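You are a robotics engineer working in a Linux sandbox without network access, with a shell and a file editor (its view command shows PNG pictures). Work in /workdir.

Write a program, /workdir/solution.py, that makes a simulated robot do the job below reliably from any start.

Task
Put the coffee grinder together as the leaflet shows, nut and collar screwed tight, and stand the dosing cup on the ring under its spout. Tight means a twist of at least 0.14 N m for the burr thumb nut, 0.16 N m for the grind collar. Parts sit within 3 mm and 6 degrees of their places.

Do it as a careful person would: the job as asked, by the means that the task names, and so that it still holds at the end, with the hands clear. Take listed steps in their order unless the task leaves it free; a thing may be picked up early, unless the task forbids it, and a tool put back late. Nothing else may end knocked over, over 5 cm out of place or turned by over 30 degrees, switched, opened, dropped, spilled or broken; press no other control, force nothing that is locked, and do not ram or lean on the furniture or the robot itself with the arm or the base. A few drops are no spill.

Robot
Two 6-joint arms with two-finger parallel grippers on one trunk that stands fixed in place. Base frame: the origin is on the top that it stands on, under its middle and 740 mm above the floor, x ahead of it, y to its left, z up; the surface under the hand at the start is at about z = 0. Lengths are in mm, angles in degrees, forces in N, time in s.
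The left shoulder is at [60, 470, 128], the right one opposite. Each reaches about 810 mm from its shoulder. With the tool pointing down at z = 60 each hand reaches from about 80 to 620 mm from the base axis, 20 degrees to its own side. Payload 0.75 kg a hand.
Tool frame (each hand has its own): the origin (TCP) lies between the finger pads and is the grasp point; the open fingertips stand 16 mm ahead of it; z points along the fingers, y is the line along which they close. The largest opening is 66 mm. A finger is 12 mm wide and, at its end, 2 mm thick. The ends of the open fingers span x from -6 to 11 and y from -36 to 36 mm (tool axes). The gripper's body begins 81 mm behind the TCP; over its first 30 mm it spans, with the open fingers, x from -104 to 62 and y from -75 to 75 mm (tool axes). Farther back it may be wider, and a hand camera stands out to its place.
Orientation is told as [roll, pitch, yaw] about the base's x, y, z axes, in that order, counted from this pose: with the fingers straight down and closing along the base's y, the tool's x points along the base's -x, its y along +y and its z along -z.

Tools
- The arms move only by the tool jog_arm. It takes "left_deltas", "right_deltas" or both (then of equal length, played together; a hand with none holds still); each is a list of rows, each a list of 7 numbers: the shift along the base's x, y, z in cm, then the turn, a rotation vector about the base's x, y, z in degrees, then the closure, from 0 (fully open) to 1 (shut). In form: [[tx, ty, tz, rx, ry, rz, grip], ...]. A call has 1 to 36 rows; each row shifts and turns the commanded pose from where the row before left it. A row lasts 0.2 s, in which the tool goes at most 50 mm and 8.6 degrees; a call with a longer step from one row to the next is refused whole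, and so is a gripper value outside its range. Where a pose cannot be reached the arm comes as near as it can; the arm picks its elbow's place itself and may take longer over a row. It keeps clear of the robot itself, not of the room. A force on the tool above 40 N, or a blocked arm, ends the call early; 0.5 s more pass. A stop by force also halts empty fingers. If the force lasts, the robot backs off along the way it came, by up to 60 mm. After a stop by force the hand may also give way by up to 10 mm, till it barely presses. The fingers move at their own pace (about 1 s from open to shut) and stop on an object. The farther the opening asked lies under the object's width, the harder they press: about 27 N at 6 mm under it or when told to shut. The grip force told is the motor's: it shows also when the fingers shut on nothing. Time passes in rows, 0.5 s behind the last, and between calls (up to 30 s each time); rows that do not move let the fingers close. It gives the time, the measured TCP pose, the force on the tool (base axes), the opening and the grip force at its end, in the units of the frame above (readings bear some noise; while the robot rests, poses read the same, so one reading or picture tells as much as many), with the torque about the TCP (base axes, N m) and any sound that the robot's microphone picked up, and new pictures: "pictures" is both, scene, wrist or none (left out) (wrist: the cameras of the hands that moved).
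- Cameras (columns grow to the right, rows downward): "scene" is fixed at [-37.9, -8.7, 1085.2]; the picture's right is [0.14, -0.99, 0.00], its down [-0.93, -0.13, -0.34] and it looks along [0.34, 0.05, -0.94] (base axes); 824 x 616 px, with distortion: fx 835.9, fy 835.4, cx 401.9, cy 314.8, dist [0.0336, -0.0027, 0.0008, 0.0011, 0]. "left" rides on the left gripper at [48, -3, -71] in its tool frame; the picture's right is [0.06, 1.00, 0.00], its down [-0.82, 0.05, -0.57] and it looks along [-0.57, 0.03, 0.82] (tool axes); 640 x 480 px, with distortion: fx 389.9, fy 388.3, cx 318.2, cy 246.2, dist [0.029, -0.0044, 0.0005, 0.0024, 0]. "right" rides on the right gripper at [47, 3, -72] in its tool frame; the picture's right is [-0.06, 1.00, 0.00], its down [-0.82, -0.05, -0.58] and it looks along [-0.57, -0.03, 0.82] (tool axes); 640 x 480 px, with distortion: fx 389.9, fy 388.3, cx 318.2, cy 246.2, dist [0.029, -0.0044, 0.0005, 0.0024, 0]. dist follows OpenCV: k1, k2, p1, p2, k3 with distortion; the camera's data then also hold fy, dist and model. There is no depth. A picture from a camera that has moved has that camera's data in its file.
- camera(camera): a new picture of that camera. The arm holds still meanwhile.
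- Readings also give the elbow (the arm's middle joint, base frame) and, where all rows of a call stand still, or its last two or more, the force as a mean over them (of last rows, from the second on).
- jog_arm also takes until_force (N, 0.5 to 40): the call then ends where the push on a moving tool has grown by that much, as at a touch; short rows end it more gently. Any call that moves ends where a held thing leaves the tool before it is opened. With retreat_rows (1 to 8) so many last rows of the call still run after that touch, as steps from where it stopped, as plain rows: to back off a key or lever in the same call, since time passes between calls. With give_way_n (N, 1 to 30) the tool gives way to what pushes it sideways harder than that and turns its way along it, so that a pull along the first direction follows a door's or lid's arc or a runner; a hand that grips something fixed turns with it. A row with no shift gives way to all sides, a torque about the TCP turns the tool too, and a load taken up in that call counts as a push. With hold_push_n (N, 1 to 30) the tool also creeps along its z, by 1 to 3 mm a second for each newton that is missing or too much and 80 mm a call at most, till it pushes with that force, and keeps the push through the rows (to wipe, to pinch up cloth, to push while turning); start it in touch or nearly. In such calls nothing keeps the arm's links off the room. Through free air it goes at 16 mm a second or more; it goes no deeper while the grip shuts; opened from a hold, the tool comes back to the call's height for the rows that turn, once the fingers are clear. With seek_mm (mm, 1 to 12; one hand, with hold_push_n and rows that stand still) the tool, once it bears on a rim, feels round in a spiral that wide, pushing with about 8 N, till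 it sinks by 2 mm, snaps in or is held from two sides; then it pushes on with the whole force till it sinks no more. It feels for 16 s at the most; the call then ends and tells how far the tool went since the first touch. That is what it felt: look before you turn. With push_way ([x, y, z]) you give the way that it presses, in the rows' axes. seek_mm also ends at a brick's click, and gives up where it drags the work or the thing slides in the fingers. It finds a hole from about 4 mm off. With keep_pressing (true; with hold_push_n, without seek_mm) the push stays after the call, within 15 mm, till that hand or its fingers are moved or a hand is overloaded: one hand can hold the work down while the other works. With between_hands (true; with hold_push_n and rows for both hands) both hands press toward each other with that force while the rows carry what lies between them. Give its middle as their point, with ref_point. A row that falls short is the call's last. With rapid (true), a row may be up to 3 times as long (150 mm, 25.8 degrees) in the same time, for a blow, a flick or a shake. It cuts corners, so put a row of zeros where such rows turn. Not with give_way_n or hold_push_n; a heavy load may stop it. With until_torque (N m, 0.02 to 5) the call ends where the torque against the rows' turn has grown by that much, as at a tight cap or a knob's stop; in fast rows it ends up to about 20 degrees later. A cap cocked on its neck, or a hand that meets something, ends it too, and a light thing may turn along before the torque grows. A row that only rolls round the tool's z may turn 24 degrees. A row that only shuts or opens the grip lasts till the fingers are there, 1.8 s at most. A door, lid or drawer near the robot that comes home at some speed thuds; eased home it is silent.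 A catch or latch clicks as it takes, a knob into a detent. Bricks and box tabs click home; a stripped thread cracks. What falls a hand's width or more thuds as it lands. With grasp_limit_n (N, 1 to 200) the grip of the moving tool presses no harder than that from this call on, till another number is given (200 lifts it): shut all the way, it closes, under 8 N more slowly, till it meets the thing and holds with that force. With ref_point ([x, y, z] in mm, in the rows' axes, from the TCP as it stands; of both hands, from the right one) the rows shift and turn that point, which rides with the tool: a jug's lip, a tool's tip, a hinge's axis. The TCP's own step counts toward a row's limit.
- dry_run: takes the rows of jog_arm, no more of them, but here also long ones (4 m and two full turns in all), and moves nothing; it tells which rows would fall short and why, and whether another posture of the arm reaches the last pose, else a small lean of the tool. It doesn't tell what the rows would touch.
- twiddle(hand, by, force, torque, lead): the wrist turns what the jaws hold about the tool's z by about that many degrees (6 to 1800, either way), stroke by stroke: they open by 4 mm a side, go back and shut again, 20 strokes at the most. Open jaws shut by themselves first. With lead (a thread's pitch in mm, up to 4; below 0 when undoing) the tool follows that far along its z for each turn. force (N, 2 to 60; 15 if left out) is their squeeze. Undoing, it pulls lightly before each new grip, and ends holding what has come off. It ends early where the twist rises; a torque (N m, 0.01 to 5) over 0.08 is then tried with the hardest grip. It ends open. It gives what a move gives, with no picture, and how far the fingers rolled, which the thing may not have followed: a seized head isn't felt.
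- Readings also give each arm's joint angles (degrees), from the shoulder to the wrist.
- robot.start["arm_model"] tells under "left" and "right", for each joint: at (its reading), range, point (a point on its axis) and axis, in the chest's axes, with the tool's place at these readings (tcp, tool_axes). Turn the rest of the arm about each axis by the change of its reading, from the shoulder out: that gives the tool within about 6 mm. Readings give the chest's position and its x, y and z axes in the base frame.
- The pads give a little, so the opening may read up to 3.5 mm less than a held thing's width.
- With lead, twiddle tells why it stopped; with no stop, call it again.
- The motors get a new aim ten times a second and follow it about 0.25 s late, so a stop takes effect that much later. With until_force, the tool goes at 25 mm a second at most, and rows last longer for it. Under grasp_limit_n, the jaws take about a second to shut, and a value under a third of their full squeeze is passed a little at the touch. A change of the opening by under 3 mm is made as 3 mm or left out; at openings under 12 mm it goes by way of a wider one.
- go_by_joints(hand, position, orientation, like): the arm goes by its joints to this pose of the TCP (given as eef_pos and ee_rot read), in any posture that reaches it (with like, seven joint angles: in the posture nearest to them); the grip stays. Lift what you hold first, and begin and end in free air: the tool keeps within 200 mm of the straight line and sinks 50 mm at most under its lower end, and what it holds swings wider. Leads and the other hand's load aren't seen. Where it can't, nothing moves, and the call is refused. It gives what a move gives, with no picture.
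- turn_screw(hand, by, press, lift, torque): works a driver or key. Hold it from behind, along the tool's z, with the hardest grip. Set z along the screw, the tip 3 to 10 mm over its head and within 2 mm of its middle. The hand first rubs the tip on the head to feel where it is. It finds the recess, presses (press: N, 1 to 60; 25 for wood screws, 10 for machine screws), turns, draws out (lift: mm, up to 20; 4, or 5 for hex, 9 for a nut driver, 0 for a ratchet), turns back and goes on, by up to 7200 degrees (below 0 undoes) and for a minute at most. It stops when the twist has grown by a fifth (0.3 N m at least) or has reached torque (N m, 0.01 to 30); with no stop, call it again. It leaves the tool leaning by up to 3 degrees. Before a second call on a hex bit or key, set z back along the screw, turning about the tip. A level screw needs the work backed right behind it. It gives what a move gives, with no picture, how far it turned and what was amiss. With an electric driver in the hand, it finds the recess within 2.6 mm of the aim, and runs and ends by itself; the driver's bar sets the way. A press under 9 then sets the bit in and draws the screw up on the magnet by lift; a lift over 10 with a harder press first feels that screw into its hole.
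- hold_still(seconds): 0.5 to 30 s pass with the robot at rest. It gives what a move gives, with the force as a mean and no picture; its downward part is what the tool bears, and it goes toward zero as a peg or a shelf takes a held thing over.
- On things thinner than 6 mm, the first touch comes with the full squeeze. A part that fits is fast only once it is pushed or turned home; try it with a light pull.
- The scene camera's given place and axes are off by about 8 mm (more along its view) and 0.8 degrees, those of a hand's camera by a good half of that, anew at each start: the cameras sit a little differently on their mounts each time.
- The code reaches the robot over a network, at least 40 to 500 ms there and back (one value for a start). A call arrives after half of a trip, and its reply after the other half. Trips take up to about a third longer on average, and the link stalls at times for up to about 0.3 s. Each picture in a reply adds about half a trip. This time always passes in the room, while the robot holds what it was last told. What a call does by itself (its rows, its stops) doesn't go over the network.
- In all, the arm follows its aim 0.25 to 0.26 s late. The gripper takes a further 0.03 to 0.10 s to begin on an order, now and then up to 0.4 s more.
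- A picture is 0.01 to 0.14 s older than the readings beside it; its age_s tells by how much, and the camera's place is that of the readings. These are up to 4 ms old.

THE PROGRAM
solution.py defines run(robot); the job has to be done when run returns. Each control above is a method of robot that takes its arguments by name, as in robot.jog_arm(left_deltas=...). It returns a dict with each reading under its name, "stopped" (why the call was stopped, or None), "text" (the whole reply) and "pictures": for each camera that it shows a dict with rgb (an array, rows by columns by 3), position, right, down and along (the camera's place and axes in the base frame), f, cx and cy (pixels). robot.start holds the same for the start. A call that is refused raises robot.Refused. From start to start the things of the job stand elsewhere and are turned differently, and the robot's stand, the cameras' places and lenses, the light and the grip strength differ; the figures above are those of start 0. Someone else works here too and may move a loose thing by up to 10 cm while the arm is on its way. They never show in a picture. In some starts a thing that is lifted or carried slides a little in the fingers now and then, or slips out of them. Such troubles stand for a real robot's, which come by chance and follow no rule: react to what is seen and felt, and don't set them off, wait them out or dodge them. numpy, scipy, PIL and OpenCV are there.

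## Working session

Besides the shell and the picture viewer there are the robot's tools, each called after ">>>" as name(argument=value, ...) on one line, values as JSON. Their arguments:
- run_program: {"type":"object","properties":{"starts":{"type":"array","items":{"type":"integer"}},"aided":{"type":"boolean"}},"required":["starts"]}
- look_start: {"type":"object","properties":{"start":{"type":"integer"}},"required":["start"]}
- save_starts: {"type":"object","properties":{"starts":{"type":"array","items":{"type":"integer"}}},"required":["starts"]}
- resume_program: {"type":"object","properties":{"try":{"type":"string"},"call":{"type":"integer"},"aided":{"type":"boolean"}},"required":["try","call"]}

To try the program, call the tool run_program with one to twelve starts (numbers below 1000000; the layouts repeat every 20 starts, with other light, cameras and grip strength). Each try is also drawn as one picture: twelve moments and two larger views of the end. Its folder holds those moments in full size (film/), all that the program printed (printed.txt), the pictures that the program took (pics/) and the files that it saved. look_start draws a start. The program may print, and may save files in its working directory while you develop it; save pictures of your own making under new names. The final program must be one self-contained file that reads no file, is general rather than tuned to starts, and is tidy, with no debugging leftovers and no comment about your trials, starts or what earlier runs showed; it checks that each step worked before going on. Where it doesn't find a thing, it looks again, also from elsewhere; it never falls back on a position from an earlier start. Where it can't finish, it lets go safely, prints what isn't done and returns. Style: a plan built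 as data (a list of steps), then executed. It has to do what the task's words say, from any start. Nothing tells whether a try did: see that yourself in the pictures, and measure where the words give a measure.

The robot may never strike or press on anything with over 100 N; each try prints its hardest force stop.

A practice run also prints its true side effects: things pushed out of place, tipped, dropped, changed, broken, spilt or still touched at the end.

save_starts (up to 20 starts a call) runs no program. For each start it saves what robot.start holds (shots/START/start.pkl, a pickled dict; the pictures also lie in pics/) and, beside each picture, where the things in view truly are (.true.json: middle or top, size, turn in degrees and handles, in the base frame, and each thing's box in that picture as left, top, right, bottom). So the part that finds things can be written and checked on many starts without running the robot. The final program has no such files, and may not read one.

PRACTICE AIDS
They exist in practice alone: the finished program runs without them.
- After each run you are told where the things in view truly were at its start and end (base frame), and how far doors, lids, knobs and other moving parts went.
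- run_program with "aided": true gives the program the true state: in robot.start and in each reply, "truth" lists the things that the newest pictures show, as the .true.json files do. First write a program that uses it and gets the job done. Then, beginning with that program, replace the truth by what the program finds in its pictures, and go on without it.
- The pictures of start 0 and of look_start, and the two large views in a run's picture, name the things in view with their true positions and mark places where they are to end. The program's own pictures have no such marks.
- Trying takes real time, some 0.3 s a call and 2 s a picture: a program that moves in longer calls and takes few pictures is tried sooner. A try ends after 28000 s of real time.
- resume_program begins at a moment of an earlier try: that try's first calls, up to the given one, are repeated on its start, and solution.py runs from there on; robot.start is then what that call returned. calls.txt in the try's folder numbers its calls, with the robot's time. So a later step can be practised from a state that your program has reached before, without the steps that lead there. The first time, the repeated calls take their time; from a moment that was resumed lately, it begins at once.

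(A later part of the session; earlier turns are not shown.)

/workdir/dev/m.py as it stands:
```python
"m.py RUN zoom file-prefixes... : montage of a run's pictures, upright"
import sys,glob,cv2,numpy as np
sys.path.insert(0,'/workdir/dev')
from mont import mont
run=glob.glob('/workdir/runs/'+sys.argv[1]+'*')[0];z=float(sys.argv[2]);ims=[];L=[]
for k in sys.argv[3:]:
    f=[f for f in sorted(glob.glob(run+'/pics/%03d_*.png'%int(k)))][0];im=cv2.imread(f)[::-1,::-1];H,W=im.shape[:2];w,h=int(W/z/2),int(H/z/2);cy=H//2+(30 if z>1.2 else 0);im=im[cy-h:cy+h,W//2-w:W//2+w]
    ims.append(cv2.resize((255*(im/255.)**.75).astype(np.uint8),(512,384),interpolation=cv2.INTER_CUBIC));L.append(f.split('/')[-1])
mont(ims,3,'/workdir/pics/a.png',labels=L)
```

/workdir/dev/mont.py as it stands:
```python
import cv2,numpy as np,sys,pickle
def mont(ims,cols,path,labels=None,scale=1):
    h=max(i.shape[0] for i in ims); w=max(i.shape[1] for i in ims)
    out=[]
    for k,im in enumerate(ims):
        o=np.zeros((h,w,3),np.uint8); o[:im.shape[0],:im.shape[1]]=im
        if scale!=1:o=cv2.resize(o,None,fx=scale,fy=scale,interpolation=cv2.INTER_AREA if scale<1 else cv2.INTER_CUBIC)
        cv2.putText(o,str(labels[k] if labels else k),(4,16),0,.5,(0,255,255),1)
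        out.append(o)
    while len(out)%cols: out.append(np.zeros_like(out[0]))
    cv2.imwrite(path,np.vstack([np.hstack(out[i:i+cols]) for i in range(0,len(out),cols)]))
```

```bash
cd /workdir && sed -n 1130,1720p solution.py
```

```text
            self.snags.append(path[-1])
            raise Trouble(f"the {self.hand} arm stopped: {stopped}")

    def move(self, path, pace=45):
        """Moves through free air along these postures."""
        before = [self.q, *path]
        self.push(path, pace)
        if self.anchored:
            self.learn(before[-2], abs(path[-1] - before[0]).max())

    def line(self, pose):
        """Postures that take the tool straight to a pose."""
        start = self.tool
        way = log(inv(start) @ pose)
        count = 1 + int(norm(way[:3]) / 20 + norm(way[3:]) / (10 * DEG))
        return [self.joints(start @ exp(way * share)) for share in np.linspace(0, 1, count + 1)[1:]]

    def glide(self, pose, pace=8):
        self.move(self.line(pose), pace)

    def settle(self, pose, point, across=.5, along=1.2, tries=12):
        """Corrects the pose until a point of the tool frame is where it should be, or something is in the way."""
        self.anchor()
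        goal, lag, in_vain = apply(pose, point), self.lag.copy(), 0
        for attempt in range(tries):
            tool = self.tool
            miss = apply(tool, point) - goal
            level = abs(miss[2]) < along * (1 + attempt / 8)
            aligned = norm(log(inv(tool) @ pose)[3:]) < (1 + attempt / 4) * DEG
            if level and aligned and norm(miss[:2]) < across * (1 + attempt / 12):
                break
            if in_vain > 6.5:
                self.lag = lag
                self.push([self.q])
                break
            wanted = frame((tool if aligned else pose)[:3, :3], 0)
            self.move([self.joints(shift(goal + level * miss[2] * Z - apply(wanted, point)) @ wanted)], pace=10)
            moved = norm(apply(self.tool, point) - apply(tool, point))
            in_vain = in_vain + norm(miss) if moved < .35 * norm(miss) else 0
        if norm(apply(self.tool, point) - goal) > 2 + 2 * along:
            self.snags.append(self.q)
            raise Trouble(f"the {self.hand} hand does not get to the spot")

    def room(self):
        return Room(self.cell.world, self.hand, self.cell.joints, self.opening)

    def withdraw(self):
        """Backs the hand out of a tight spot, the way along which it gains the most room."""
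        for _ in range(3):
            room, tool = self.room(), self.tool
            best, goal = room.clearance(self.q)[0], None
            if best >= 20:
                return
            sideways = [turn(Z, yaw)[:3, 0] for yaw in range(0, 360, 45)]
            for way in [Z, -tool[:3, 2], *(unit(Z + side) for side in sideways), *sideways]:
                path = self.rig.joints(np.array([shift(way * step) @ tool for step in (2, 5, 9, 14, 21, 30)]))
                if comfort(path).min() > -5:
                    gaps = room.clearance(path)
                    if (merit := gaps.min() + .1 * (gaps[-1] - gaps.min()) + way[2]) > best:
                        best, goal = merit, shift(30 * way) @ tool
            if goal is None:
                return
            self.glide(goal)

    def travel(self, goal):
        self.withdraw()
        self.anchor()
        self.move(self.room().route(self.q, goal))

    def approach(self, pose):
        """Brings the hand to just behind a pose, the last stretch along its fingers."""
        near = pose @ shift(-BACK * Z)
        farther = [q for back in (28, 14) if comfort(q := self.rig.joints(near @ shift(-back * Z))) >= 0]
        self.travel(farther[0] if farther else self.joints(near))
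        self.glide(near)

    def rise(self, height):
        self.glide(shift(height * Z) @ self.tool, 10)

    def rest(self):
        if abs(self.q - RESTING[self.hand]).max() > 3 * DEG:
            self.travel(RESTING[self.hand])

    def set_opening(self, opening, **options):
        closure = float(np.clip(1 - opening / FULL_OPENING, 0, 1))
        if closure != self.closure or options:
            self.closure = closure
            self.play([self.aim] * 2, **options)


class Cell:
    """The robot with its latest readings, and what is known of the things around it."""

    def __init__(self, robot):
        self.robot, self.reply, self.world = robot, robot.start, World()
        self.arms = {hand: Arm(hand, self) for hand in SIDE}

    def call(self, tool, **arguments):
        try:
            self.reply = {**self.reply, "stopped": None, **getattr(self.robot, tool)(**arguments)}
        except self.robot.Refused as refusal:
            raise Trouble(f"{tool} was refused: {refusal}") from refusal
        return self.reply

    @property
    def joints(self):
        return {hand: arm.q for hand, arm in self.arms.items()}

    def snapshot(self, arm):
        arm.play([arm.aim], pictures="wrist")
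        return Picture(self.reply["pictures"][arm.hand], arm.hand, self.joints)

    def picture(self, arm):
        """A new picture from an arm's camera, with the robot's own parts left out."""
        picture = self.snapshot(arm)
        view = inv(self.world.camera(picture))
        for each in self.arms.values():
            for hull in Fingers(each.opening).hulls():
                picture.hide(picture.free, apply(view @ each.tool, hull), 4)
            for centre in limb_balls(each.rig.frames(each.q))[0][:9 if each is arm else None]:
                picture.hide(picture.free, apply(view, centre + 32 * CUBE), 4)
        picture.hide(picture.free, apply(view @ arm.other.tool, GRIPPER_BODY), 4)
        return picture

    def look(self, arm, *things):
        """Takes a picture and corrects the map by it; tells for each thing whether it shows."""
        picture = self.picture(arm)
        return [self.world.follow(picture, thing) for thing in things]


# ---------------------------------------------------------------- finding things

TABLE_DEPTH = 850
TABLE = (-.6, .4), (-.05, .05), (-.06, .06)
TABLE_IN_ANY_LIGHT = (-1.2, .8), (-.06, .1), (-.07, .07)
HIDDEN, OTHER, BARE, HIT = range(4)


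def resting(shape, rest):
    """The pose of a shape that lies in this attitude on the table, with its middle over the origin."""
    skin = apply(rest, shape.skin)
    return shift(-np.r_[skin[:, :2].mean(0), 0 if upright(rest) else skin[:, 2].min() - .6]) @ rest


def solids(world, *but):
    return FIXTURES + [(thing.shape, thing.place.pose) for thing in world.known(*but) if not thing.place.hand]


def uncovered(picture, view, covers):
    """The pixels that none of the (shape, pose) pairs covers."""
    shown = picture.free.copy()
    for skin in (apply(pose, shape.skin) for shape, pose in covers):
        picture.hide(shown, apply(view, np.vstack([skin, skin * (1, 1, 0)])), 1)
    shown[[0, -1]] = shown[:, [0, -1]] = 0
    return shown


class Search:
    """Looks over the table for the silhouette of a shape in a thing's colour, in several pictures at once."""

    def __init__(self, world, pictures, thing, shape):
        self.shape, self.views, self.wall = shape, [], world.wall
        self.middle, self.step = shape.skin.mean(0), .9 * shape.radius ** .5
        scales = np.linspace(.55, 1.45, 97)[np.random.default_rng(0).permutation(97)]
        self.probes = self.middle + scales[:, None] * (np.resize(shape.skin, (97, 3)) - self.middle)
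        self.inner = scales < 1
        self.solids = solids(world, thing)
        for picture in pictures:
            view = inv(world.camera(picture))
            marks = np.where(picture.coloured(thing.colours), HIT, np.where(picture.coloured([TABLE]), BARE, OTHER))
            self.views.append((picture, view, np.uint8(marks * uncovered(picture, view, self.solids))))

    def read(self, points, widen=0):
        """What each picture shows at the points."""
        for picture, view, marks in self.views:
            seen = apply(view, points)
            marks = cv2.dilate(marks, np.ones((widen, widen))) * (marks > 0) if widen else marks
            yield picture.read(marks, picture.project(seen)) * (seen[..., 2] > 60)

    def contrast(self, poses):
        """How much more of the colour lies inside the silhouette than around it, where the table should show."""
        points = np.float32(self.probes @ poses[:, :3, :3].swapaxes(1, 2) + poses[:, None, :3, 3])
        worth = np.where(self.inner[:, None], (0, 0, 0, 1), (0, -.4, 0, -1))
        total, seen = np.zeros((2,) + points.shape[:2])
        for marks in self.read(points):
            total, seen = total + worth[range(len(worth)), marks], seen + (marks != HIDDEN)
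        return sum(total[:, part].sum(1) / (seen[:, part].sum(1) + 40) for part in (self.inner, ~self.inner))

    def polish(self, pose, twist):
        for share in (.6, .6, .3, .3, .15):
            pivot = shift(apply(pose, self.middle))
            poses = np.array([pivot @ shift(self.step * (x * X + y * Y)) @ turn(Z, yaw * twist) @ inv(pivot) @ pose
                              for x, y, yaw in product((0, -share, share), repeat=3)])
            scores = self.contrast(poses)
            pose = poses[scores.argmax()]
        return scores.max(), pose

    def best(self, rests, count, around=0 * Z, within=np.inf):
        """The likeliest poses on the table near a spot, each with its contrast."""
        rests = np.array([resting(self.shape, rest) for rest in rests])
        height = np.mean([apply(rest, self.middle)[2] for rest in rests])
        area = (max(self.wall - TABLE_DEPTH + 15, -70), max(self.wall - 30, 660)), (-650, 650)
        spots = np.stack(np.meshgrid(*(np.arange(*span, self.step) for span in area), [height]), -1).reshape(-1, 3)
        spots = spots[norm((spots - around)[:, :2]) < within]
        marks = np.reshape(list(self.read(np.float32(spots), widen=int(2 * self.step))), (len(self.views), len(spots)))
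        spots = spots[(marks == HIT).sum(0) > .4 * (marks != HIDDEN).sum(0) + .3]
        for shape, pose in self.solids:
            spots = spots[shape.distance(apply(inv(pose), spots)) > 0]
        if not len(spots):
            return []
        poses = np.tile(rests, (len(spots), 1, 1, 1))
        poses[..., :2, 3] += spots[:, None, :2]
        scores = np.max([self.contrast(poses[:, k]) for k in range(0, len(rests), 1 + len(rests) // 3)], axis=0)
        poses = poses[np.argsort(-scores)[:150]].reshape(-1, 4, 4)
        scores, found = self.contrast(poses), []
        while len(found) < count and scores.max() > .05:
            pose = poses[scores.argmax()]
            found.append(self.polish(pose, 12))
            scores[norm(((poses - pose) @ np.r_[self.middle, 1])[:, :2]) < 1.5 * self.shape.radius] = 0
        return sorted(found, key=lambda entry: -entry[0])

    def fits_in(self, pose):
        skin = apply(pose, self.shape.skin)
        return all(shape.distance(apply(inv(where), skin)).min() > -4 for shape, where in self.solids)


def showing(world, pictures, thing, place):
    """The pictures in which enough of a thing would show, those with the most first."""
    counts = []
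    for picture in pictures:
        seen = world.predict(picture.hand, picture.joints, place)[0]
        pixels = picture.project(apply(seen, thing.shape.skin))
        counts.append(picture.usable(pixels).mean() * (apply(seen, thing.shape.centre)[2] > 60))
    return [pictures[i] for i in np.argsort(counts)[::-1] if counts[i] > .3]


def sight_in_all(world, pictures, thing):
    for picture in showing(world, pictures, thing, thing.place):
        if world.sight(picture, thing, least=.6) and thing.name == "grinder":
            world.adjust()
    world.adjust()


def find_grinder(world, pictures):
    grinder, body = world.grinder, Grinder.body
    for _, pose in Search(world, pictures, grinder, body).best(body.rests[:6], 1):
        poses = [shift(apply(pose, body.centre) * (1, 1, 0)) @ turn(Z, yaw) @ shift(-body.centre * (1, 1, 0))
                 for yaw in range(0, 360, 10)]
        places = [Place(grinder.shape, pose, spread(20, .2, .2, 8)) for pose in poses]
        for picture in showing(world, pictures, grinder, places[0]):
            guesses = [world.expect(picture, place)[0] for place in places]
            fit = locate(picture, grinder.shape, guesses, world.expect(picture, places[0])[1], keep=10)
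            if fit and fit.support > .68 and fit.count > 150:
                pose = world.camera(picture) @ fit.pose
                grinder.put(shift(pose[:3, 3] * (1, 1, 0)) @ turn(Z, bearing(pose[:3, 0])), spread(40, .2, .2, 10))
                world.record(picture, grinder.place, fit)
                world.adjust(3)
                sight_in_all(world, [other for other in pictures if other is not picture], grinder)
                return True
    return False


def find_wall(world, pictures):
    """The wall stands where the table ends."""
    depths = np.arange(560, 900, 5)
    spots = np.stack(np.meshgrid(np.arange(-400, 401, 20), depths, [0]), -1)[:, :, 0, [1, 0, 2]]
    marks = np.array(list(Search(world, pictures, world.grinder, Grinder.body).read(spots)))
    lead = np.cumsum((marks == BARE).sum((0, 2)) - (marks == OTHER).sum((0, 2)))
    world.wall = depths[lead.argmax()]


def at_rest(thing, pose):
    """A place on a level top, which leaves a thing free only to shift along it and turn on it."""
    if not thing.width:
        return Place(thing.shape, pose, np.array([8, 8, 4, 1 * DEG, 1 * DEG, 3 * DEG]))
    if upright(pose):
        return Place(thing.shape, pose, spread(4, .2, .2, .01))
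    up = abs(pose[2, :3])
    sigma = np.r_[.1 + 4 * np.sqrt(1.0001 - up ** 2), (.3 + 8 * up[:2]) * DEG, 1e-4]
    return Place(thing.shape, pose, sigma, sigma)


def backing(world, pictures, thing, place):
    """How well the edges in the pictures bear out a place."""
    fits = [fit for picture in showing(world, pictures, thing, place)[:5] if (fit := world.fit(picture, thing, place))]
    return sum(fit.support * fit.count for fit in fits) / (sum(fit.count for fit in fits) + 20)


def candidates(search, thing, around, within):
    """Poses at which a thing's colour shows, with their contrasts; a part within range may have fallen over."""
    shape = thing.shape
    if not thing.width:
        return search.best(shape.rests, 5, around, within)
    found = search.best(shape.rests[:1], 5, around, within)
    for contrast, pose in search.best(shape.rests[1:], 3, around, within) if np.isfinite(within) else ():
        spot = shift(apply(pose, search.middle) * (1, 1, 0))
        found += [(contrast, search.polish(spot @ resting(shape, rest), 0)[1]) for rest in shape.rests[1:]]
    return [(contrast, pose) for contrast, pose in found if search.fits_in(pose)]


def find(world, pictures, thing, around=0 * Z, within=np.inf):
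    """Seeks a thing on the table, at its supposed place and within a range of a spot, and enters it in the map."""
    supposed, thing.place, verdicts = [thing.place.pose] if thing.place else [], None, []
    if thing.name == "grinder":
        return find_grinder(world, pictures)
    search, axis = Search(world, pictures, thing, thing.shape), supposed[0][:3, 2] if supposed else Z
    poses = [(max(search.contrast(pose[None])[0], .2), pose) for pose in supposed]
    for contrast, pose in poses + candidates(search, thing, around, within):
        place = at_rest(thing, pose)
        merit = backing(world, pictures, thing, place) + contrast / 2
        misses = sum(norm(apply(pose, thing.shape.centre) - spot) < 12 for spot in thing.misses)
        if merit > .68 + .03 * misses ** 2 or not thing.width and contrast > .25:
            verdicts.append((merit - .1 * misses + .03 * pose[:3, 2] @ axis, place))
    if verdicts:
        thing.place = max(verdicts, key=itemgetter(0))[1]
        sight_in_all(world, pictures, thing)
    return bool(verdicts)


def on_table(world):
    """The small things that are loose on the table."""
    return [thing for thing in world.known() if not thing.place.hand and thing.middle[2] < 60]


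def neighbours(world, part, within):
    others = sorted(on_table(world), key=lambda thing: norm(thing.middle - part.middle))
    return [other for other in others if other is not part and norm(other.middle - part.middle) < within]


def disturbed(world, picture, part):
    """Whether a picture shows that a part's neighbour is gone, or something where the table should be bare."""
    fits = [world.fit(picture, other) for other in neighbours(world, part, 220)]
    around = np.vstack([circle(part.middle, radius, 36)[:, :3] for radius in (85, 170)])
    around = np.clip(around, (world.wall - TABLE_DEPTH + 60, -560, 0), (world.wall - 40, 560, 0))
    view, far = inv(world.camera(picture)), np.ones_like(picture.free)
    picture.hide(far, apply(view, around), 0)
    strange = uncovered(picture, view, solids(world)) > far | picture.coloured([TABLE_IN_ANY_LIGHT])
    return (any(fit and fit.support < .25 and fit.count > 40 for fit in fits)
            or cv2.erode(np.uint8(strange), np.ones((12, 12))).any())


# ---------------------------------------------------------------- choosing postures

PINCH = np.array([3, 0, 13.5])
TILTS = (18, 28, 8, 36, 44, 52, 62, 70, -10, -22, -32)
FALLEN_TILTS = (18, 28, 36, 44, 52, 62, 75, 90, 118, 128, -28, -44, -52, -62, -90, -128)
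SPINS = np.arange(0, 360, 4)
SPUN = np.array([turn(Z, spin) for spin in SPINS])


def grip(height, tilt):
    """The tool's pose in the frame of a part that it pinches at this height."""
    return tool_pose(height * Z, 0, tilt) @ shift(-PINCH)


def off_table(poses):
    """Raises tool poses a little where the fingertips would graze the table."""
    tips = np.vstack([Fingers(20).corners(side, 0) for side in (1, -1)])
    lowest = (poses[..., 2, :3] @ tips.T).min(-1) + poses[..., 2, 3]
    return poses + np.multiply.outer(np.clip(1.3 - lowest, 0, 2.2), shift(Z) - np.eye(4))


@dataclass
class Goal:
    """Where a part may go: a way for its foot in the frame of a base, and a turn to follow there."""
    base: Thing
    way: np.ndarray
    twist: int = 0


@dataclass
class Grasp:
    """An arm and its grip, which counts from a stance: the part's frame, spun or taken from its other end."""
    arm: Arm
    stance: np.ndarray
    grip: np.ndarray

    def on(self, part):
        return off_table(part.place.pose @ self.stance @ self.grip)

    def held(self, part):
        """The part's pose in the tool frame once the pads have centred it and squared it up."""
        pose = inv(self.arm.tool) @ part.place.pose @ self.stance
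        pinch = apply(pose, part.pinch * Z) * (1, 0, 1)
        return shift(pinch) @ turn(Y, bearing(pose[[2, 0], 2])) @ shift(-part.pinch * Z)


@dataclass
class Course:
    """How an arm brings the part that it holds along a way; points are in the base's frame."""
    arm: Arm
    part: Thing
    base: Thing
    way: np.ndarray
    spin: float

    @property
    def foot(self):
        return apply(inv(self.base.place.pose) @ self.arm.tool, self.part.place.pose[:3, 3])

    def tool(self, foot, turned=0):
        return self.base.place.pose @ shift(foot) @ turn(Z, self.spin - turned) @ inv(self.part.place.pose)

    def glide(self, foot, across, along):
        if norm(self.foot - foot) > 6:
            self.arm.glide(self.tool(foot))
        self.arm.settle(self.tool(foot), self.part.place.pose[:3, 3], across, along)

    def press(self, *feet):
        self.arm.push([self.arm.joints(self.tool(foot)) for foot in feet])

    def rub(self, foot, radius):
        self.press(*circle(foot, radius, 10)[:, :3], foot)


def planning_room(arm, part, opening):
    return Room(arm.cell.world, arm.hand, RESTING, min(opening, FULL_OPENING), [part])


def effort(arm, room, poses):
    """How awkward it is at each spin to pass through these tool poses; infinite where it cannot be done.

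    An arm with a load has some leeway, since no grip comes out just as it was planned.
    """
    least_comfort, least_gap = (-3, .4) if arm.load else (0, 1)
    paths, efforts = arm.rig.joints(np.stack(poses, 1)), np.full(len(poses[0]), np.inf)
    reached = comfort(paths).min(1) >= least_comfort
    paths, spare = paths[reached], comfort(paths[reached]).min(1)
    gaps = room.clearance(paths.reshape(-1, 6)).reshape(paths.shape[:2])
    cost = ((8 / (abs(gaps) + 1)).sum(1) + np.where(spare > 0, 12 / (3 + abs(spare)), 4 - spare)
            + abs(paths[..., [3, 5]]).max(1).sum(1) / (90 * DEG)
            + sum(4 * np.exp(-(norm(paths - snag).min(1) / (25 * DEG)) ** 2) for snag in arm.snags))
    efforts[reached] = np.where(gaps.min(1) >= least_gap, cost, np.inf)
    return efforts


def efforts_round(arm, room, base, feet, hold):
    """The efforts of taking a part's foot through points of a base's frame, and of backing off."""
    poses = [base.place.pose @ shift(foot) @ SPUN @ hold for foot in feet]
    return effort(arm, room, poses + [poses[-1] @ shift(-back * Z) for back in (12, BACK)])


def best_grasp(arm, part, hold):
    """The easiest stance at which to take a part with this grip, as (effort, grasp)."""
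    stances = np.concatenate([end @ SPUN for end in part.shape.ends[:1 if upright(part.place.pose) else None]])
    poses = off_table(part.place.pose @ stances @ hold)
    efforts = effort(arm, planning_room(arm, part, part.width + 18),
                     [poses @ shift(-back * Z) for back in (0, 12, BACK, 60)] + [shift(LIFT * Z) @ poses])
    return efforts.min(), Grasp(arm, stances[efforts.argmin()], hold)


def best_course(arm, part, hold, goals):
    """The easiest goal and spin for a part that is held with this grip, as (effort, course)."""
    room, options = planning_room(arm, part, part.width + 7), [(np.inf, None)]
    for goal in goals:
        ending = efforts_round(arm, room, goal.base, goal.way[-1:], hold)
        efforts = np.mean([np.roll(ending, k) for k in range(1 + goal.twist // SPINS[1])], axis=0)
        if np.isfinite(efforts).any():
            efforts = (efforts + efforts_round(arm, room, goal.base, goal.way, hold)) / 2
            options.append((efforts.min(), Course(arm, part, goal.base, goal.way, SPINS[efforts.argmin()])))
    return min(options, key=itemgetter(0))


def choose_grasp(cell, part, goals):
    """The easiest grasp from which the same hand can bring a part to one of the goals, or None."""
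    best, chosen = np.inf, None
    tilts, height = (TILTS, part.pinch) if upright(part.place.pose) else (FALLEN_TILTS, part.pinch + 2)
    for tilt, arm in product(tilts, cell.arms.values()):
        hold = grip(height, tilt)
        taking, grasp = best_grasp(arm, part, hold)
        total = taking + abs(tilt - TILTS[0]) / 10
        if total < best and (total := total + best_course(arm, part, hold, goals)[0]) < best:
            best, chosen = total, grasp
    return chosen


def free_spots(world, part):
    """Some clear spots on the table that both arms reach."""
    room = Room(world, "left", RESTING, FULL_OPENING, [part])
    spots = np.array(list(product(range(165, 500, 15), range(-300, 301, 15), [0])), float)
    gaps = np.minimum(room.distance(spots + 20 * Z) - part.shape.widest, 130)
    cost = np.max([norm(spots - rig.shoulder) for rig in world.rigs.values()], axis=0) - 2 * gaps
    cost[gaps < 35], chosen = np.inf, []
    while len(chosen) < 4 and np.isfinite(cost.min()):
        chosen.append(spots[cost.argmin()])
        cost[norm(spots - chosen[-1]) < 70] = np.inf
    return chosen


def table_goal(pose):
    return Goal(Thing("table", None, []).put(pose, None), np.outer((LIFT, 6, 1.5), pose[2, :3]))


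def table_goals(world, part):
    """Lists of goals on the table: standing, then leaning and lying with the top towards the robot."""
    spots = free_spots(world, part)
    for lean, yaws in ((0, [0]), (60, [120, 180, 240]), (90, [120, 180, 240])):
        yield [table_goal(shift(spot) @ resting(part.shape, turn(Z, yaw) @ turn(Y, lean)))
               for spot in spots for yaw in yaws]


@dataclass
class Stroke:
    """The spins about the grinder's axis through which an arm turns a part that sits at this height."""
    arm: Arm
    grip: np.ndarray
    spins: np.ndarray
    height: float
    spin: float = None

    def tool(self, spin):
        return self.arm.cell.world.grinder.place.pose @ shift(self.height * Z) @ turn(Z, spin) @ self.grip

    def postures(self, first, last):
        self.spin = last
        spins = np.linspace(first, last, 2 + int(abs(last - first) / 6))[1:]
        return [self.arm.joints(self.tool(spin)) for spin in spins]

    def twists(self, split=1):
        """Turns step by step, and yields the twist after each step."""
        spins = np.linspace(*self.spins[[0, -1]], 1 + split * (len(self.spins) - 1))
        for first, last in zip(spins, spins[1:]):
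            self.arm.push(self.postures(first, last), 20)
            yield self.arm.reading("ft_torque")[2]


def best_stroke(cell, part, height, end):
    """The longest stroke for a part whose foot goes down the grinder's axis from a height to its end."""
    options = []
    for tilt, arm in product((0, 10, 20, 28, 36, 44, 52), cell.arms.values()):
        room, hold = planning_room(arm, part, part.width + 10), grip(part.pinch, tilt)
        efforts = efforts_round(arm, room, cell.world.grinder, np.outer((end, height), Z), hold)
        for start in range(len(SPINS)):
            run = np.roll(efforts[::-1], start + 1)[:71]
            count = np.cumprod(run < np.min(efforts) + 4).sum()
            if count > 8:
                stroke = Stroke(arm, hold, SPINS[start] - SPINS[:count:2], height)
                options.append((count / 2 - tilt / 7 - run[:count].mean(), stroke))
    if not options:
        raise Trouble(f"neither arm can turn the {part.name}")
    return max(options, key=itemgetter(0))[1]


VIEW_OPTIONS = sorted(product((0, 40, 90, 160), range(-180, 180, 20), (0, -12, 12, -24, 24, -40)),
                      key=lambda option: abs(np.array(option)) @ (1 / 35, 1 / 30, 1 / 12))


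def viewpoint(arm, target, distance, yaw, tilt):
    """The free posture nearest to this view from which the camera sees a target, or None."""
    room = arm.room()
    for farther, turned, tipped in VIEW_OPTIONS:
        pose = tool_pose(0 * Z, yaw + turned, tilt + tipped)
        camera = pose @ arm.rig.mount
        q = arm.rig.joints(shift(target - apply(camera, (distance + farther) * Z)) @ pose)
        if comfort(q) >= 0 and room.clearance(q)[0] > 28:
            if room.distance(target - np.outer(range(50, int(distance + farther), 10), camera[:3, 2])).min() > 3:
                return q
    return None


# ---------------------------------------------------------------- looking

SURVEY = [((260, 380), -10, -10), ((440, 470), -150, 0), ((440, 470), -70, 0), ((370, 180), 60, 0),
          ((370, 180), -15, 0), ((370, 180), -90, 0), ((260, 120), -200, 0), ((110, 240), -30, -10),
          ((110, 240), -80, -10)]


def wake(cell):
    """Takes both arms to rest, and learns from its own fingers how each camera is mounted."""
    for arm in cell.arms.values():
        drawn_in = np.r_[arm.q[0], RESTING[arm.hand][1:]]
        arm.command(drawn_in)
        arm.move([drawn_in, RESTING[arm.hand]])
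    for arm in cell.arms.values():
        place = Place(Fingers(0), np.eye(4), spread(.02, .02, .02, .02), hand=arm.hand)
        for opening, depths in ((FULL_OPENING, (-12, -6, 0, 6, 12)), (20, (0,))):
            arm.set_opening(opening)
            picture = cell.snapshot(arm)
            seen, covariance = cell.world.expect(picture, place)
            fit = locate(picture, Fingers(arm.opening), [shift(d * Z) @ seen for d in depths], covariance, keep=5)
            if fit and fit.support > .45:
                cell.world.record(picture, place, fit)
                cell.world.adjust()
        arm.set_opening(FULL_OPENING)


def survey(cell, twist):
    """Pictures of the whole table; the twist varies the views."""
    pictures = []
    for arm in cell.arms.values():
        arm.other.rest()
```

```bash
cd /workdir && sed -n 1720,2341p solution.py
```

```text
        arm.other.rest()
        side = SIDE[arm.hand]
        for (x, y), yaw, tilt in SURVEY:
            postures = [arm.rig.joints(tool_pose([x, y * side, z], (yaw + twist) * side, tilt)) for z in (320, 370)]
            for q in [q for q in postures if comfort(q) >= 0 and arm.room().clearance(q)[0] > 30][:1]:
                arm.travel(q)
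                pictures.append(cell.picture(arm))
        arm.rest()
    return pictures


def picture_from(arm, target, distance, yaw, tilt):
    """A picture of a target from near this view, or None if the arm finds no such view."""
    q = viewpoint(arm, target, distance, yaw, tilt)
    if q is None:
        return None
    arm.travel(q)
    return arm.cell.picture(arm)


def view(arm, things, target, distance, yaw, tilt):
    """Looks at things from near this view; tells for each whether it shows."""
    picture = picture_from(arm, target, distance, yaw, tilt)
    return [picture and arm.cell.world.follow(picture, thing) for thing in things]


def pictures_around(cell, spot, distance):
    """Pictures of the table around a spot, from several sides."""
    pictures, nearest = [], min(norm(spot - rig.shoulder) for rig in cell.world.rigs.values())
    for arm in cell.arms.values():
        heading = bearing(spot - arm.rig.shoulder)
        for turned in (-60, 0, 60) if norm(spot - arm.rig.shoulder) < max(400 + distance * 1.2, nearest + 50) else ():
            arm.other.rest()
            pictures.append(picture_from(arm, spot * (1, 1, 0), distance, heading + turned, 0))
    return list(filter(None, pictures))


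def forget(thing, spot):
    thing.place, thing.last_spot = None, spot


def rule_out(thing):
    """Takes a thing off the map, and distrusts the spot from then on."""
    thing.misses += (thing.middle,)
    forget(thing, thing.middle)


def recover_place(cell, thing):
    """Seeks a thing that is not on the map: near where it last was, then all over the table."""
    if thing.place:
        return
    last = thing.last_spot
    searches = [(partial(pictures_around, cell, last, 330), 180)] * bool(last.any())
    searches += [(partial(survey, cell, twist), 1000) for twist in (20, -25)]
    for search, within in searches:
        pictures = search()
        for _ in range(3):
            if not find(cell.world, pictures, thing, last, within):
                break
            spot = thing.middle
            if find(cell.world, pictures_around(cell, spot, 190 + thing.shape.radius), thing, spot, 40):
                return
            thing.misses += (spot,)
    raise Trouble(f"the {thing.name} is nowhere to be seen")


def review(cell):
    """Looks over the table again, and seeks the things that have been moved."""
    pictures = survey(cell, 0)
    for thing in on_table(cell.world):
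        if backing(cell.world, pictures, thing, thing.place) < .5:
            forget(thing, thing.middle)
    for thing in cell.world.things.values():
        with suppress(Trouble):
            recover_place(cell, thing)


def measure_grinder(cell):
    """Looks at the grinder from several sides with both cameras."""
    grinder, shown = cell.world.grinder, []
    for arm in cell.arms.values():
        arm.other.rest()
        for turned, distance, tilt in ((-45, 260, 20), (45, 260, 20), (0, 230, 40)):
            target = apply(grinder.place.pose, Grinder.SEAT * Z)
            shown += view(arm, [grinder], target, distance, bearing(target - arm.rig.shoulder) + turned, tilt)
    if not any(shown):
        forget(grinder, grinder.middle)
        raise Trouble("the grinder is not where it was")


def take_stock(cell):
    """Maps the table, and the grinder from close by."""
    world = cell.world
    pictures = survey(cell, 0)
    if not find(world, pictures, world.grinder):
        pictures += survey(cell, 20)
    for thing in world.things.values():
        if not thing.place:
            find(world, pictures, thing)
    if not world.grinder.place:
        raise Trouble("the grinder is nowhere to be seen")
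    find_wall(world, pictures)
    del pictures
    for thing in world.things.values():
        if thing.width:
            recover_place(cell, thing)
    measure_grinder(cell)


# ---------------------------------------------------------------- taking and setting down

def scout(cell, arm, part, distance, yaw, tilt):
    """Looks at a part and its surroundings before the hand goes nearer; tells whether the part shows."""
    picture = picture_from(arm, part.middle, distance + part.width / 2, yaw, tilt)
    shown = picture and cell.world.follow(picture, part)
    if picture and part.reviews < 2 and disturbed(cell.world, picture, part):
        part.reviews += 1
        if arm.room().clearance(arm.rig.joints(shift(LIFT * Z) @ arm.tool))[0] > 15:
            arm.rise(LIFT)
        review(cell)
        raise Trouble(f"things have been moved near the {part.name}")
    return shown


def comes_loose(arm):
    """Pulls lightly upwards, and tells whether the hand gets anywhere."""
    before = arm.tool
    arm.push([arm.joints(shift(10 * Z) @ before)])
    return arm.tool[2, 3] > before[2, 3] + 3.5


def pick(cell, part, grasp):
    arm = grasp.arm
    arm.other.rest()
    arm.set_opening(FULL_OPENING)
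    pose, fallen = grasp.on(part), not upright(part.place.pose)
    hover = shift(4 * fallen * Z)
    yaw, tilt = bearing(pose[:3, 1]) - 90, max(np.arcsin(pose[2, 0]) / -DEG, 0)
    side = np.sign((bearing(part.middle - arm.rig.shoulder) - yaw + 180) % 360 - 179.9)
    views = (300, yaw + 30 * side, 0), (190, yaw + 55 * side, tilt), (160, yaw, tilt)
    shown = [scout(cell, arm, part, *each) for each in views]
    there = any(shown[1:]) and shown[-1] is not False
    if there:
        arm.set_opening(part.width + 18)
        arm.approach(grasp.on(part))
        there = cell.look(arm, part) != [False]
    if there:
        arm.glide(hover @ grasp.on(part))
        cell.look(arm, part)
        arm.settle(hover @ grasp.on(part), PINCH, .7, 1)
        if fallen:
            arm.push([arm.joints(grasp.on(part))])
        arm.set_opening(0, grasp_limit_n=part.squeeze)
    if not (there and arm.grips(part)):
        arm.set_opening(part.width + 18)
        arm.withdraw()
        rule_out(part)
        raise Trouble(f"the {part.name} is not where it was")
    part.taken_from = part.place.pose @ grasp.stance
    part.hold(arm.hand, grasp.held(part), .6 + fallen, 1)
    cell.look(arm, part)
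    if part.taken_from[2, 3] > 100 and not comes_loose(arm):
        let_go(arm, part)
        raise Trouble(f"the {part.name} is stuck on the grinder")
    arm.rise(LIFT)
    check_hold(arm, part)


def check_hold(arm, part, *others):
    """Feels whether the part is still in the hand, and looks how it sits there."""
    if not arm.grips(part):
        raise Trouble(f"the {part.name} has slipped from the {arm.hand} hand")
    return arm.cell.look(arm, *others, part)


def let_go(arm, part, pressing=True):
    """Stops pressing, opens the fingers, leaving the part where it is, and backs the hand off."""
    pose, part.left_by = arm.tool @ part.place.pose, (arm, arm.q)
    if pressing:
        arm.push([arm.q])
    arm.set_opening(part.width + 7)
    part.put(pose, SEATED, LOOSE)
    arm.glide(arm.tool @ shift(-BACK * Z))


def set_down(arm, part):
    """Puts the held part on a free spot of the table, as nearly upright as the grip allows, or else back."""
    choices = *table_goals(arm.cell.world, part), [table_goal(part.taken_from)]
    options = (best_course(arm, part, inv(part.place.pose), goals) for goals in choices)
    course = next((course for effort, course in options if np.isfinite(effort)), None)
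    if course is None:
        raise Trouble(f"there is no place to set the {part.name} down")
    high, low, spot = course.way
    arm.travel(arm.joints(course.tool(high)))
    check_hold(arm, part)
    course.glide(low, 2, 1.5)
    course.press(spot - 4 * unit(low))
    check_hold(arm, part)
    let_go(arm, part)
    if upright(course.base.place.pose):
        part.put(shift(part.place.pose[:3, 3] * (1, 1, 0)), spread(3, .2, .2, .01))
    else:
        arm.snags.append(arm.q)
        arm.withdraw()
        forget(part, part.middle)


def make_room(cell, part):
    """Sets aside a part that crowds this one. If there is none, this one is likely not where it seemed."""
    for other in neighbours(cell.world, part, 110):
        grasp = other.width and choose_grasp(cell, other, next(table_goals(cell.world, other)))
        if grasp:
            pick(cell, other, grasp)
            set_down(grasp.arm, other)
            return
    rule_out(part)
    raise Trouble(f"neither hand can take the {part.name}")


def fetch(cell, part, goals):
    """Gets a part into a hand that can bring it to one of the goals, by way of the table if need be."""
    for _ in range(4):
        recover_place(cell, part)
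        if not part.place.hand:
            grasps = (choose_grasp(cell, part, some) for some in (goals, *table_goals(cell.world, part)))
            grasp = next(filter(None, grasps), None)
            if grasp is None:
                make_room(cell, part)
                continue
            pick(cell, part, grasp)
        arm = cell.arms[part.place.hand]
        effort, course = best_course(arm, part, inv(part.place.pose), goals)
        if np.isfinite(effort):
            return course
        set_down(arm, part)
    raise Trouble(f"neither hand can bring the {part.name} to its place")


# ---------------------------------------------------------------- fitting parts

@dataclass
class Seat:
    """A part's place in the grinder's frame. Its foot passes a loose mouth, then the rim of the close fit."""
    foot: np.ndarray
    rim: float
    mouth: float

    def at(self, height):
        return np.r_[self.foot[:2], height]

    def goals(self, grinder, twist=0):
        heights = (grinder.shape.height + 25, self.mouth + 7, self.foot[2])
        return [Goal(grinder, np.array([self.at(z) for z in heights]), twist)]


def jostle(thing):
    """Allows for a small slide of a thing that has been touched."""
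    thing.put(thing.place.pose, spread(1, .01, .01, .5))


def line_up(cell, course, foot):
    """Holds a part over its place, measures it against the grinder with both cameras, and brings it near."""
    arm, part, grinder = course.arm, course.part, cell.world.grinder
    arm.other.rest()
    arm.travel(arm.joints(course.tool(course.way[0])))
    shown = check_hold(arm, part, grinder)[:1]
    target = apply(grinder.place.pose, (course.way[0] + foot) / 2)
    heading = bearing(target - arm.other.rig.shoulder)
    to_closing_line = (bearing(arm.tool[:3, 1]) - heading + 90) % 180 - 90
    arm.other.set_opening(FULL_OPENING)
    shown += view(arm.other, [grinder, part], target, 220, heading + to_closing_line / 2, 35)[:1]
    arm.other.rest()
    if not any(shown):
        forget(grinder, target)
        raise Trouble("the grinder is not where it was")
    course.glide(foot, 1.5, 2)
    check_hold(arm, part, grinder)


def feel_in(course):
    """Lets the robot feel for the opening that the part stands on."""
    arm = course.arm
    arm.play([arm.aim] * 10, hold_push_n=8, seek_mm=5, push_way=[0, 0, -1])
    arm.aim, arm.anchored = arm.lead(arm.q, 0), False


def lower(cell, course, seat):
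    """Works a part down into its seat. Where it stalls it is rubbed about, and at last the robot feels for the way."""
    arm, part, depth, stalls = course.arm, course.part, seat.foot[2], 0
    deep_enough = depth + np.clip((seat.rim - depth) / 3, 2.5, 5)
    line_up(cell, course, seat.at(seat.mouth + 7))
    course.glide(seat.at(seat.rim + 2.5), .45, 1)
    while (height := course.foot[2]) > (deep_enough if stalls else depth + 1) and stalls < 5:
        target = max(height - 7, depth - 3)
        if stalls:
            course.rub(seat.at(target - stalls), .7 * stalls)
        else:
            course.press(seat.at(target))
        if course.foot[2] > max((height + target) / 2, depth + 1):
            stalls += 1
            check_hold(arm, part)
    if course.foot[2] > deep_enough:
        feel_in(course)
    check_hold(arm, part)
    jostle(cell.world.grinder)
    if course.foot[2] > deep_enough:
        arm.snags.append(arm.q)
        arm.rise(course.way[0][2] - course.foot[2])
        raise Trouble(f"the {part.name} does not go in")


def glances(arm, things, target):
    """Looks at things from where the hand is, then from other sides; yields what each picture shows."""
    yield arm.cell.look(arm, *things)
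    for each, turned in product((arm, arm.other), (45, -45)):
        each.other.rest()
        each.set_opening(FULL_OPENING)
        yield view(each, things, target, 170, bearing(target - each.rig.shoulder) + turned, 25)


def confirm(cell, arm, part, foot):
    """Checks that a part sits at its place, and counts it to the grinder from then on."""
    grinder = cell.world.grinder
    part.put(grinder.place.pose @ shift(foot), SEATED, None if isinstance(part.shape, Coil) else LOOSE)
    arm.set_opening(FULL_OPENING)
    seen = False
    for _, shown in glances(arm, [grinder, part], part.middle):
        placed, seen = inv(grinder.place.pose) @ part.place.pose, seen or shown
        if shown and norm(placed[:3, 3] - foot) < 2.8 and between(placed[:3, 2], Z) < 6:
            grinder.shape.add(part.shape, foot)
            del cell.world.things[part.name]
            return
    if not seen:
        forget(part, part.middle)
    raise Trouble(f"the {part.name} does not sit right")


def insert(cell, part, seat):
    course = fetch(cell, part, seat.goals(cell.world.grinder))
    lower(cell, course, seat)
    let_go(course.arm, part)
    confirm(cell, course.arm, part, seat.foot)


# ---------------------------------------------------------------- screwing

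@dataclass
class Thread:
    """A thread on the grinder's axis, whose last turns are made in steps split this finely.

    It is tight once, in so many grips, the twist has been up by rise (N m) over so many steps.
    """
    start: Seat
    end: float
    pitch: float
    split: int
    rise: float
    steps: int
    grips: int


FIRST_TURN, MOST_RISE = 96, .27


def start_thread(cell, part, thread):
    """Sets a part on its thread, gives it a first turn and pulls to see that it has caught."""
    seat = thread.start
    course = fetch(cell, part, seat.goals(cell.world.grinder, FIRST_TURN))
    arm = course.arm
    if seat.rim - seat.foot[2] > 3:
        lower(cell, course, seat)
    else:
        line_up(cell, course, seat.at(seat.mouth + 7))
        course.glide(seat.at(seat.rim + 2.5), .45, 1)
        course.press(seat.foot - 3 * Z)
        course.rub(seat.foot - 3 * Z, 1.2)
    arm.anchor()
    foot = course.foot
    arm.push([arm.joints(course.tool(foot - 3 * Z, angle)) for angle in range(6, FIRST_TURN + 1, 6)])
    course.spin -= FIRST_TURN
    course.press(course.foot + 10 * Z)
    jostle(cell.world.grinder)
    check_hold(arm, part)
    if course.foot[2] > seat.foot[2] + 3.5:
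        arm.rise(course.way[0][2] - course.foot[2])
        raise Trouble(f"the {part.name} has not caught its thread")
    let_go(arm, part)
    part.put(cell.world.grinder.place.pose @ shift(seat.foot), SEATED, LOOSE)


def height_on_axis(cell, part):
    """How high a part sits on the grinder's axis; infinite if it is elsewhere."""
    if not part.place or part.place.hand:
        return np.inf
    placed = inv(cell.world.grinder.place.pose) @ part.place.pose
    return placed[2, 3] if norm(placed[:2, 3]) < 4 and between(placed[:3, 2], Z) < 12 else np.inf


def take_up(cell, part, thread, stroke):
    """Takes a new grip on a part that is on its thread, at the start of a stroke."""
    arm, grinder = stroke.arm, cell.world.grinder
    jostle(grinder)
    part.put(grinder.place.pose @ shift(stroke.height * Z), SEATED, LOOSE)
    shown = cell.look(arm, grinder, part)[1]
    if shown is not False and height_on_axis(cell, part) < thread.start.rim + 2:
        stroke.height = max(height_on_axis(cell, part), thread.end)
        arm.settle(stroke.tool(stroke.spins[0]), PINCH, .8, 1.2)
        arm.set_opening(0, grasp_limit_n=part.squeeze)
        if arm.grips(part):
            return
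    arm.set_opening(part.width + 10)
    raise Trouble(f"the {part.name} is not on its thread")


def bites(stroke, thread, usual, rises, split):
    """Turns step by step, and stops where the twist has risen over its usual values."""
    for twist, easy in zip(stroke.twists(split), np.repeat(usual, split)):
        rises.append(twist - easy)
        if rises[-1] > MOST_RISE or sum(rises[-thread.steps:]) > thread.rise * thread.steps:
            rises.clear()
            return True
    return False


def tighten(cell, part, thread):
    """Turns a part down its thread, stroke by stroke, until it is tight."""
    stroke = best_stroke(cell, part, height_on_axis(cell, part), thread.end)
    arm, first, last = stroke.arm, *stroke.spins[[0, -1]]
    arm.other.rest()
    arm.set_opening(part.width + 10)
    arm.approach(stroke.tool(first))
    cell.look(arm, cell.world.grinder, part)
    arm.glide(stroke.tool(first))
    easy, rises, tight, sink = [list(stroke.twists())], [], 0, thread.pitch * (first - last) / 360
    for _ in range(int(2 * (stroke.height - thread.end) / sink) + 10):
        arm.move(stroke.postures(stroke.spin, first))
        take_up(cell, part, thread, stroke)
        left, usual = stroke.height - thread.end, np.median(easy, axis=0)
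        if left < sink + 1.5:
            tight += bites(stroke, thread, usual, rises, thread.split) and left < sink + 1
        elif len(easy) > 2:
            arm.push(stroke.postures(first, last), 20)
        elif not bites(stroke, thread, usual, rises, 1):
            easy.append(usual + rises[-len(usual):])
        arm.set_opening(part.width + 10)
        if tight >= thread.grips and left < 1:
            jostle(cell.world.grinder)
            arm.glide(arm.tool @ shift(-BACK * Z))
            confirm(cell, arm, part, thread.end * Z)
            return
        stroke.height = max(stroke.height - sink, thread.end)
    raise Trouble(f"the {part.name} does not come tight")


def look_over(cell, part):
    """Measures the grinder anew, which may have slid, and then a part that should sit on its axis."""
    grinder = cell.world.grinder
    grinder.put(grinder.place.pose, 1.5 * SHOVED)
    measure_grinder(cell)
    part.put(grinder.place.pose @ shift(part.place.pose[2, 3] * Z), SEATED, LOOSE)
    if not any(shown for _, shown in glances(cell.arms["right"], [grinder, part], part.middle)):
        forget(part, part.middle)


def screw_on(cell, part, thread):
    if part.place and not part.place.hand and part.middle[2] > Grinder.FLOOR:
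        look_over(cell, part)
    if height_on_axis(cell, part) > thread.start.rim + 2:
        start_thread(cell, part, thread)
    tighten(cell, part, thread)


# ---------------------------------------------------------------- the cup

def cup_goals(cell, cup):
    """The ways in under the spout that are clear for the cup."""
    grinder, room = cell.world.grinder, planning_room(cell.arms["left"], cup, FULL_OPENING)
    over, ways = Grinder.RING + 5 * Z, []
    for side in (-Y, X, -X, unit(X - Y), unit(-X - Y)):
        way = np.array([over + 55 * side + 30 * Z, over + 55 * side, over + 28 * side, over, Grinder.RING])
        if room.distance(apply(grinder.place.pose, way[:3, None] + cup.shape.skin)).min() > 3:
            ways.append(way)
    return [Goal(grinder, way) for way in ways]


def off_ring(cell, cup):
    """How far the cup stands from the middle of the ring; infinite if it is not let go or not on the map."""
    if not (cup.left_by and cup.place) or cup.place.hand:
        return np.inf
    return norm((inv(cell.world.grinder.place.pose) @ cup.place.pose)[:2, 3] - Grinder.RING[:2])


def bring_cup(cell, cup):
    course = fetch(cell, cup, cup_goals(cell, cup))
    line_up(cell, course, course.way[1])
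    course.glide(course.way[-2], 1, 1.5)
    check_hold(course.arm, cup, cell.world.grinder)
    return course


def retake_cup(cell, cup):
    """Grips the cup just as it was let go, so that the errors of the arm cancel when it is shifted."""
    arm, q = cup.left_by
    pose = shift(-Z) @ arm.rig.tool(q)
    arm.other.rest()
    arm.set_opening(cup.width + 7)
    arm.approach(pose)
    arm.glide(pose @ shift(-10 * Z))
    arm.settle(pose, PINCH, .7, 1)
    arm.set_opening(0, grasp_limit_n=cup.squeeze)
    if not arm.grips(cup):
        arm.set_opening(cup.width + 7)
        arm.withdraw()
        rule_out(cup)
        raise Trouble("the cup is not where it was")
    cup.hold(arm.hand, inv(arm.tool) @ cup.place.pose, .6, 1)
    arm.rise(3.5)
    return Course(arm, cup, cell.world.grinder, None, 0)


def stand_cup(cell, cup):
    """Stands the cup on the ring and measures it against the ring from several sides. A new try shifts it."""
    grinder = cell.world.grinder
    course = retake_cup(cell, cup) if off_ring(cell, cup) < 15 else bring_cup(cell, cup)
    course.glide(Grinder.RING + 1.6 * Z, .45, .9)
    let_go(course.arm, cup, pressing=False)
    jostle(grinder)
    cup.put(grinder.place.pose @ shift(Grinder.RING), spread(3, .5, .2, .01), None)
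    course.arm.set_opening(FULL_OPENING)
    sightings = 0
    for _, shown in glances(course.arm, [grinder, cup], cup.middle):
        if (sightings := sightings + bool(shown)) == 3:
            break
    if not sightings:
        forget(cup, cup.middle)
    if off_ring(cell, cup) > 1.6:
        raise Trouble("the cup does not stand in the middle of the ring")


# ---------------------------------------------------------------- the plan

@dataclass
class Step:
    task: str
    skill: object
    part: str = None
    details: tuple = ()


def pocket(index):
    return Seat(Grinder.POCKETS[index] + Grinder.POCKET_FLOOR * Z, Grinder.SEAT, Grinder.SEAT)


NUT_THREAD = Thread(Seat(168.3 * Z, Grinder.SHAFT_TOP, Grinder.SHAFT_TOP), end=161, pitch=1.25,
                    split=2, rise=.075, steps=9, grips=3)
COLLAR_THREAD = Thread(Seat(141.5 * Z, Grinder.SEAT, 176), end=137, pitch=1.5, split=3, rise=.19, steps=3, grips=2)

PLAN = [
    Step("calibrate the cameras", wake),
    Step("find the grinder and its parts", take_stock),
    Step("put the first spring into its pocket", insert, "spring 1", (pocket(0),)),
    Step("put the second spring into its pocket", insert, "spring 2", (pocket(1),)),
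    Step("put the third spring into its pocket", insert, "spring 3", (pocket(2),)),
    Step("slide the cone burr onto the shaft", insert, "cone burr",
         (Seat(Grinder.FLOOR * Z, Grinder.SHAFT_TOP, Grinder.SHAFT_TOP),)),
    Step("screw the thumb nut tight on the shaft", screw_on, "thumb nut", (NUT_THREAD,)),
    Step("set the ring burr on the springs", insert, "ring burr", (Seat(139 * Z, Grinder.SEAT, 176),)),
    Step("screw the collar tight over the ring burr", screw_on, "collar", (COLLAR_THREAD,)),
    Step("put the hopper into the collar", insert, "hopper", (Seat(176.6 * Z, 188.5, 188.5),)),
    Step("put the lid on the hopper", insert, "lid", (Seat(237.4 * Z, 244.5, 244.5),)),
    Step("stand the cup on the ring under the spout", stand_cup, "cup"),
]


def regain(cell):
    """After a mishap: notes what has left a hand."""
    for arm in cell.arms.values():
        part = arm.load
        if part and not arm.grips(part):
            forget(part, apply(arm.tool, PINCH))
            arm.set_opening(FULL_OPENING)


def perform(cell, step, tries=9):
    """Carries out a step, with new tries after mishaps; returns the last trouble, or None."""
    part = [cell.world.things[step.part]] if step.part else []
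    for attempt in range(tries):
        try:
            regain(cell)
            for arm in cell.arms.values():
                if arm.load and (arm.load not in part or attempt % 3 == 2):
                    set_down(arm, arm.load)
            if part:
                recover_place(cell, cell.world.grinder)
            step.skill(cell, *part, *step.details)
            return None
        except MISHAPS as trouble:
            last = trouble
    return last


def clear_hands(cell):
    """Sets down whatever is still held, and takes both arms to rest."""
    regain(cell)
    for arm in cell.arms.values():
        with suppress(*MISHAPS):
            if arm.load:
                set_down(arm, arm.load)
        with suppress(*MISHAPS):
            arm.rest()


def run(robot):
    cell = Cell(robot)
    for number, step in enumerate(PLAN):
        trouble = perform(cell, step)
        if trouble:
            print(f"Not done, as {trouble}: " + "; ".join(step.task for step in PLAN[number:]))
            break
    else:
        print("The grinder is assembled and the cup stands under its spout.")
    clear_hands(cell)
```

```bash
cd /workdir && python3 dev/m.py 052_start248 1 221 223 227 230 235 237 240 243 245 247 251 253 && cp pics/a.png pics/a1.png
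```

```text
(no output)
```

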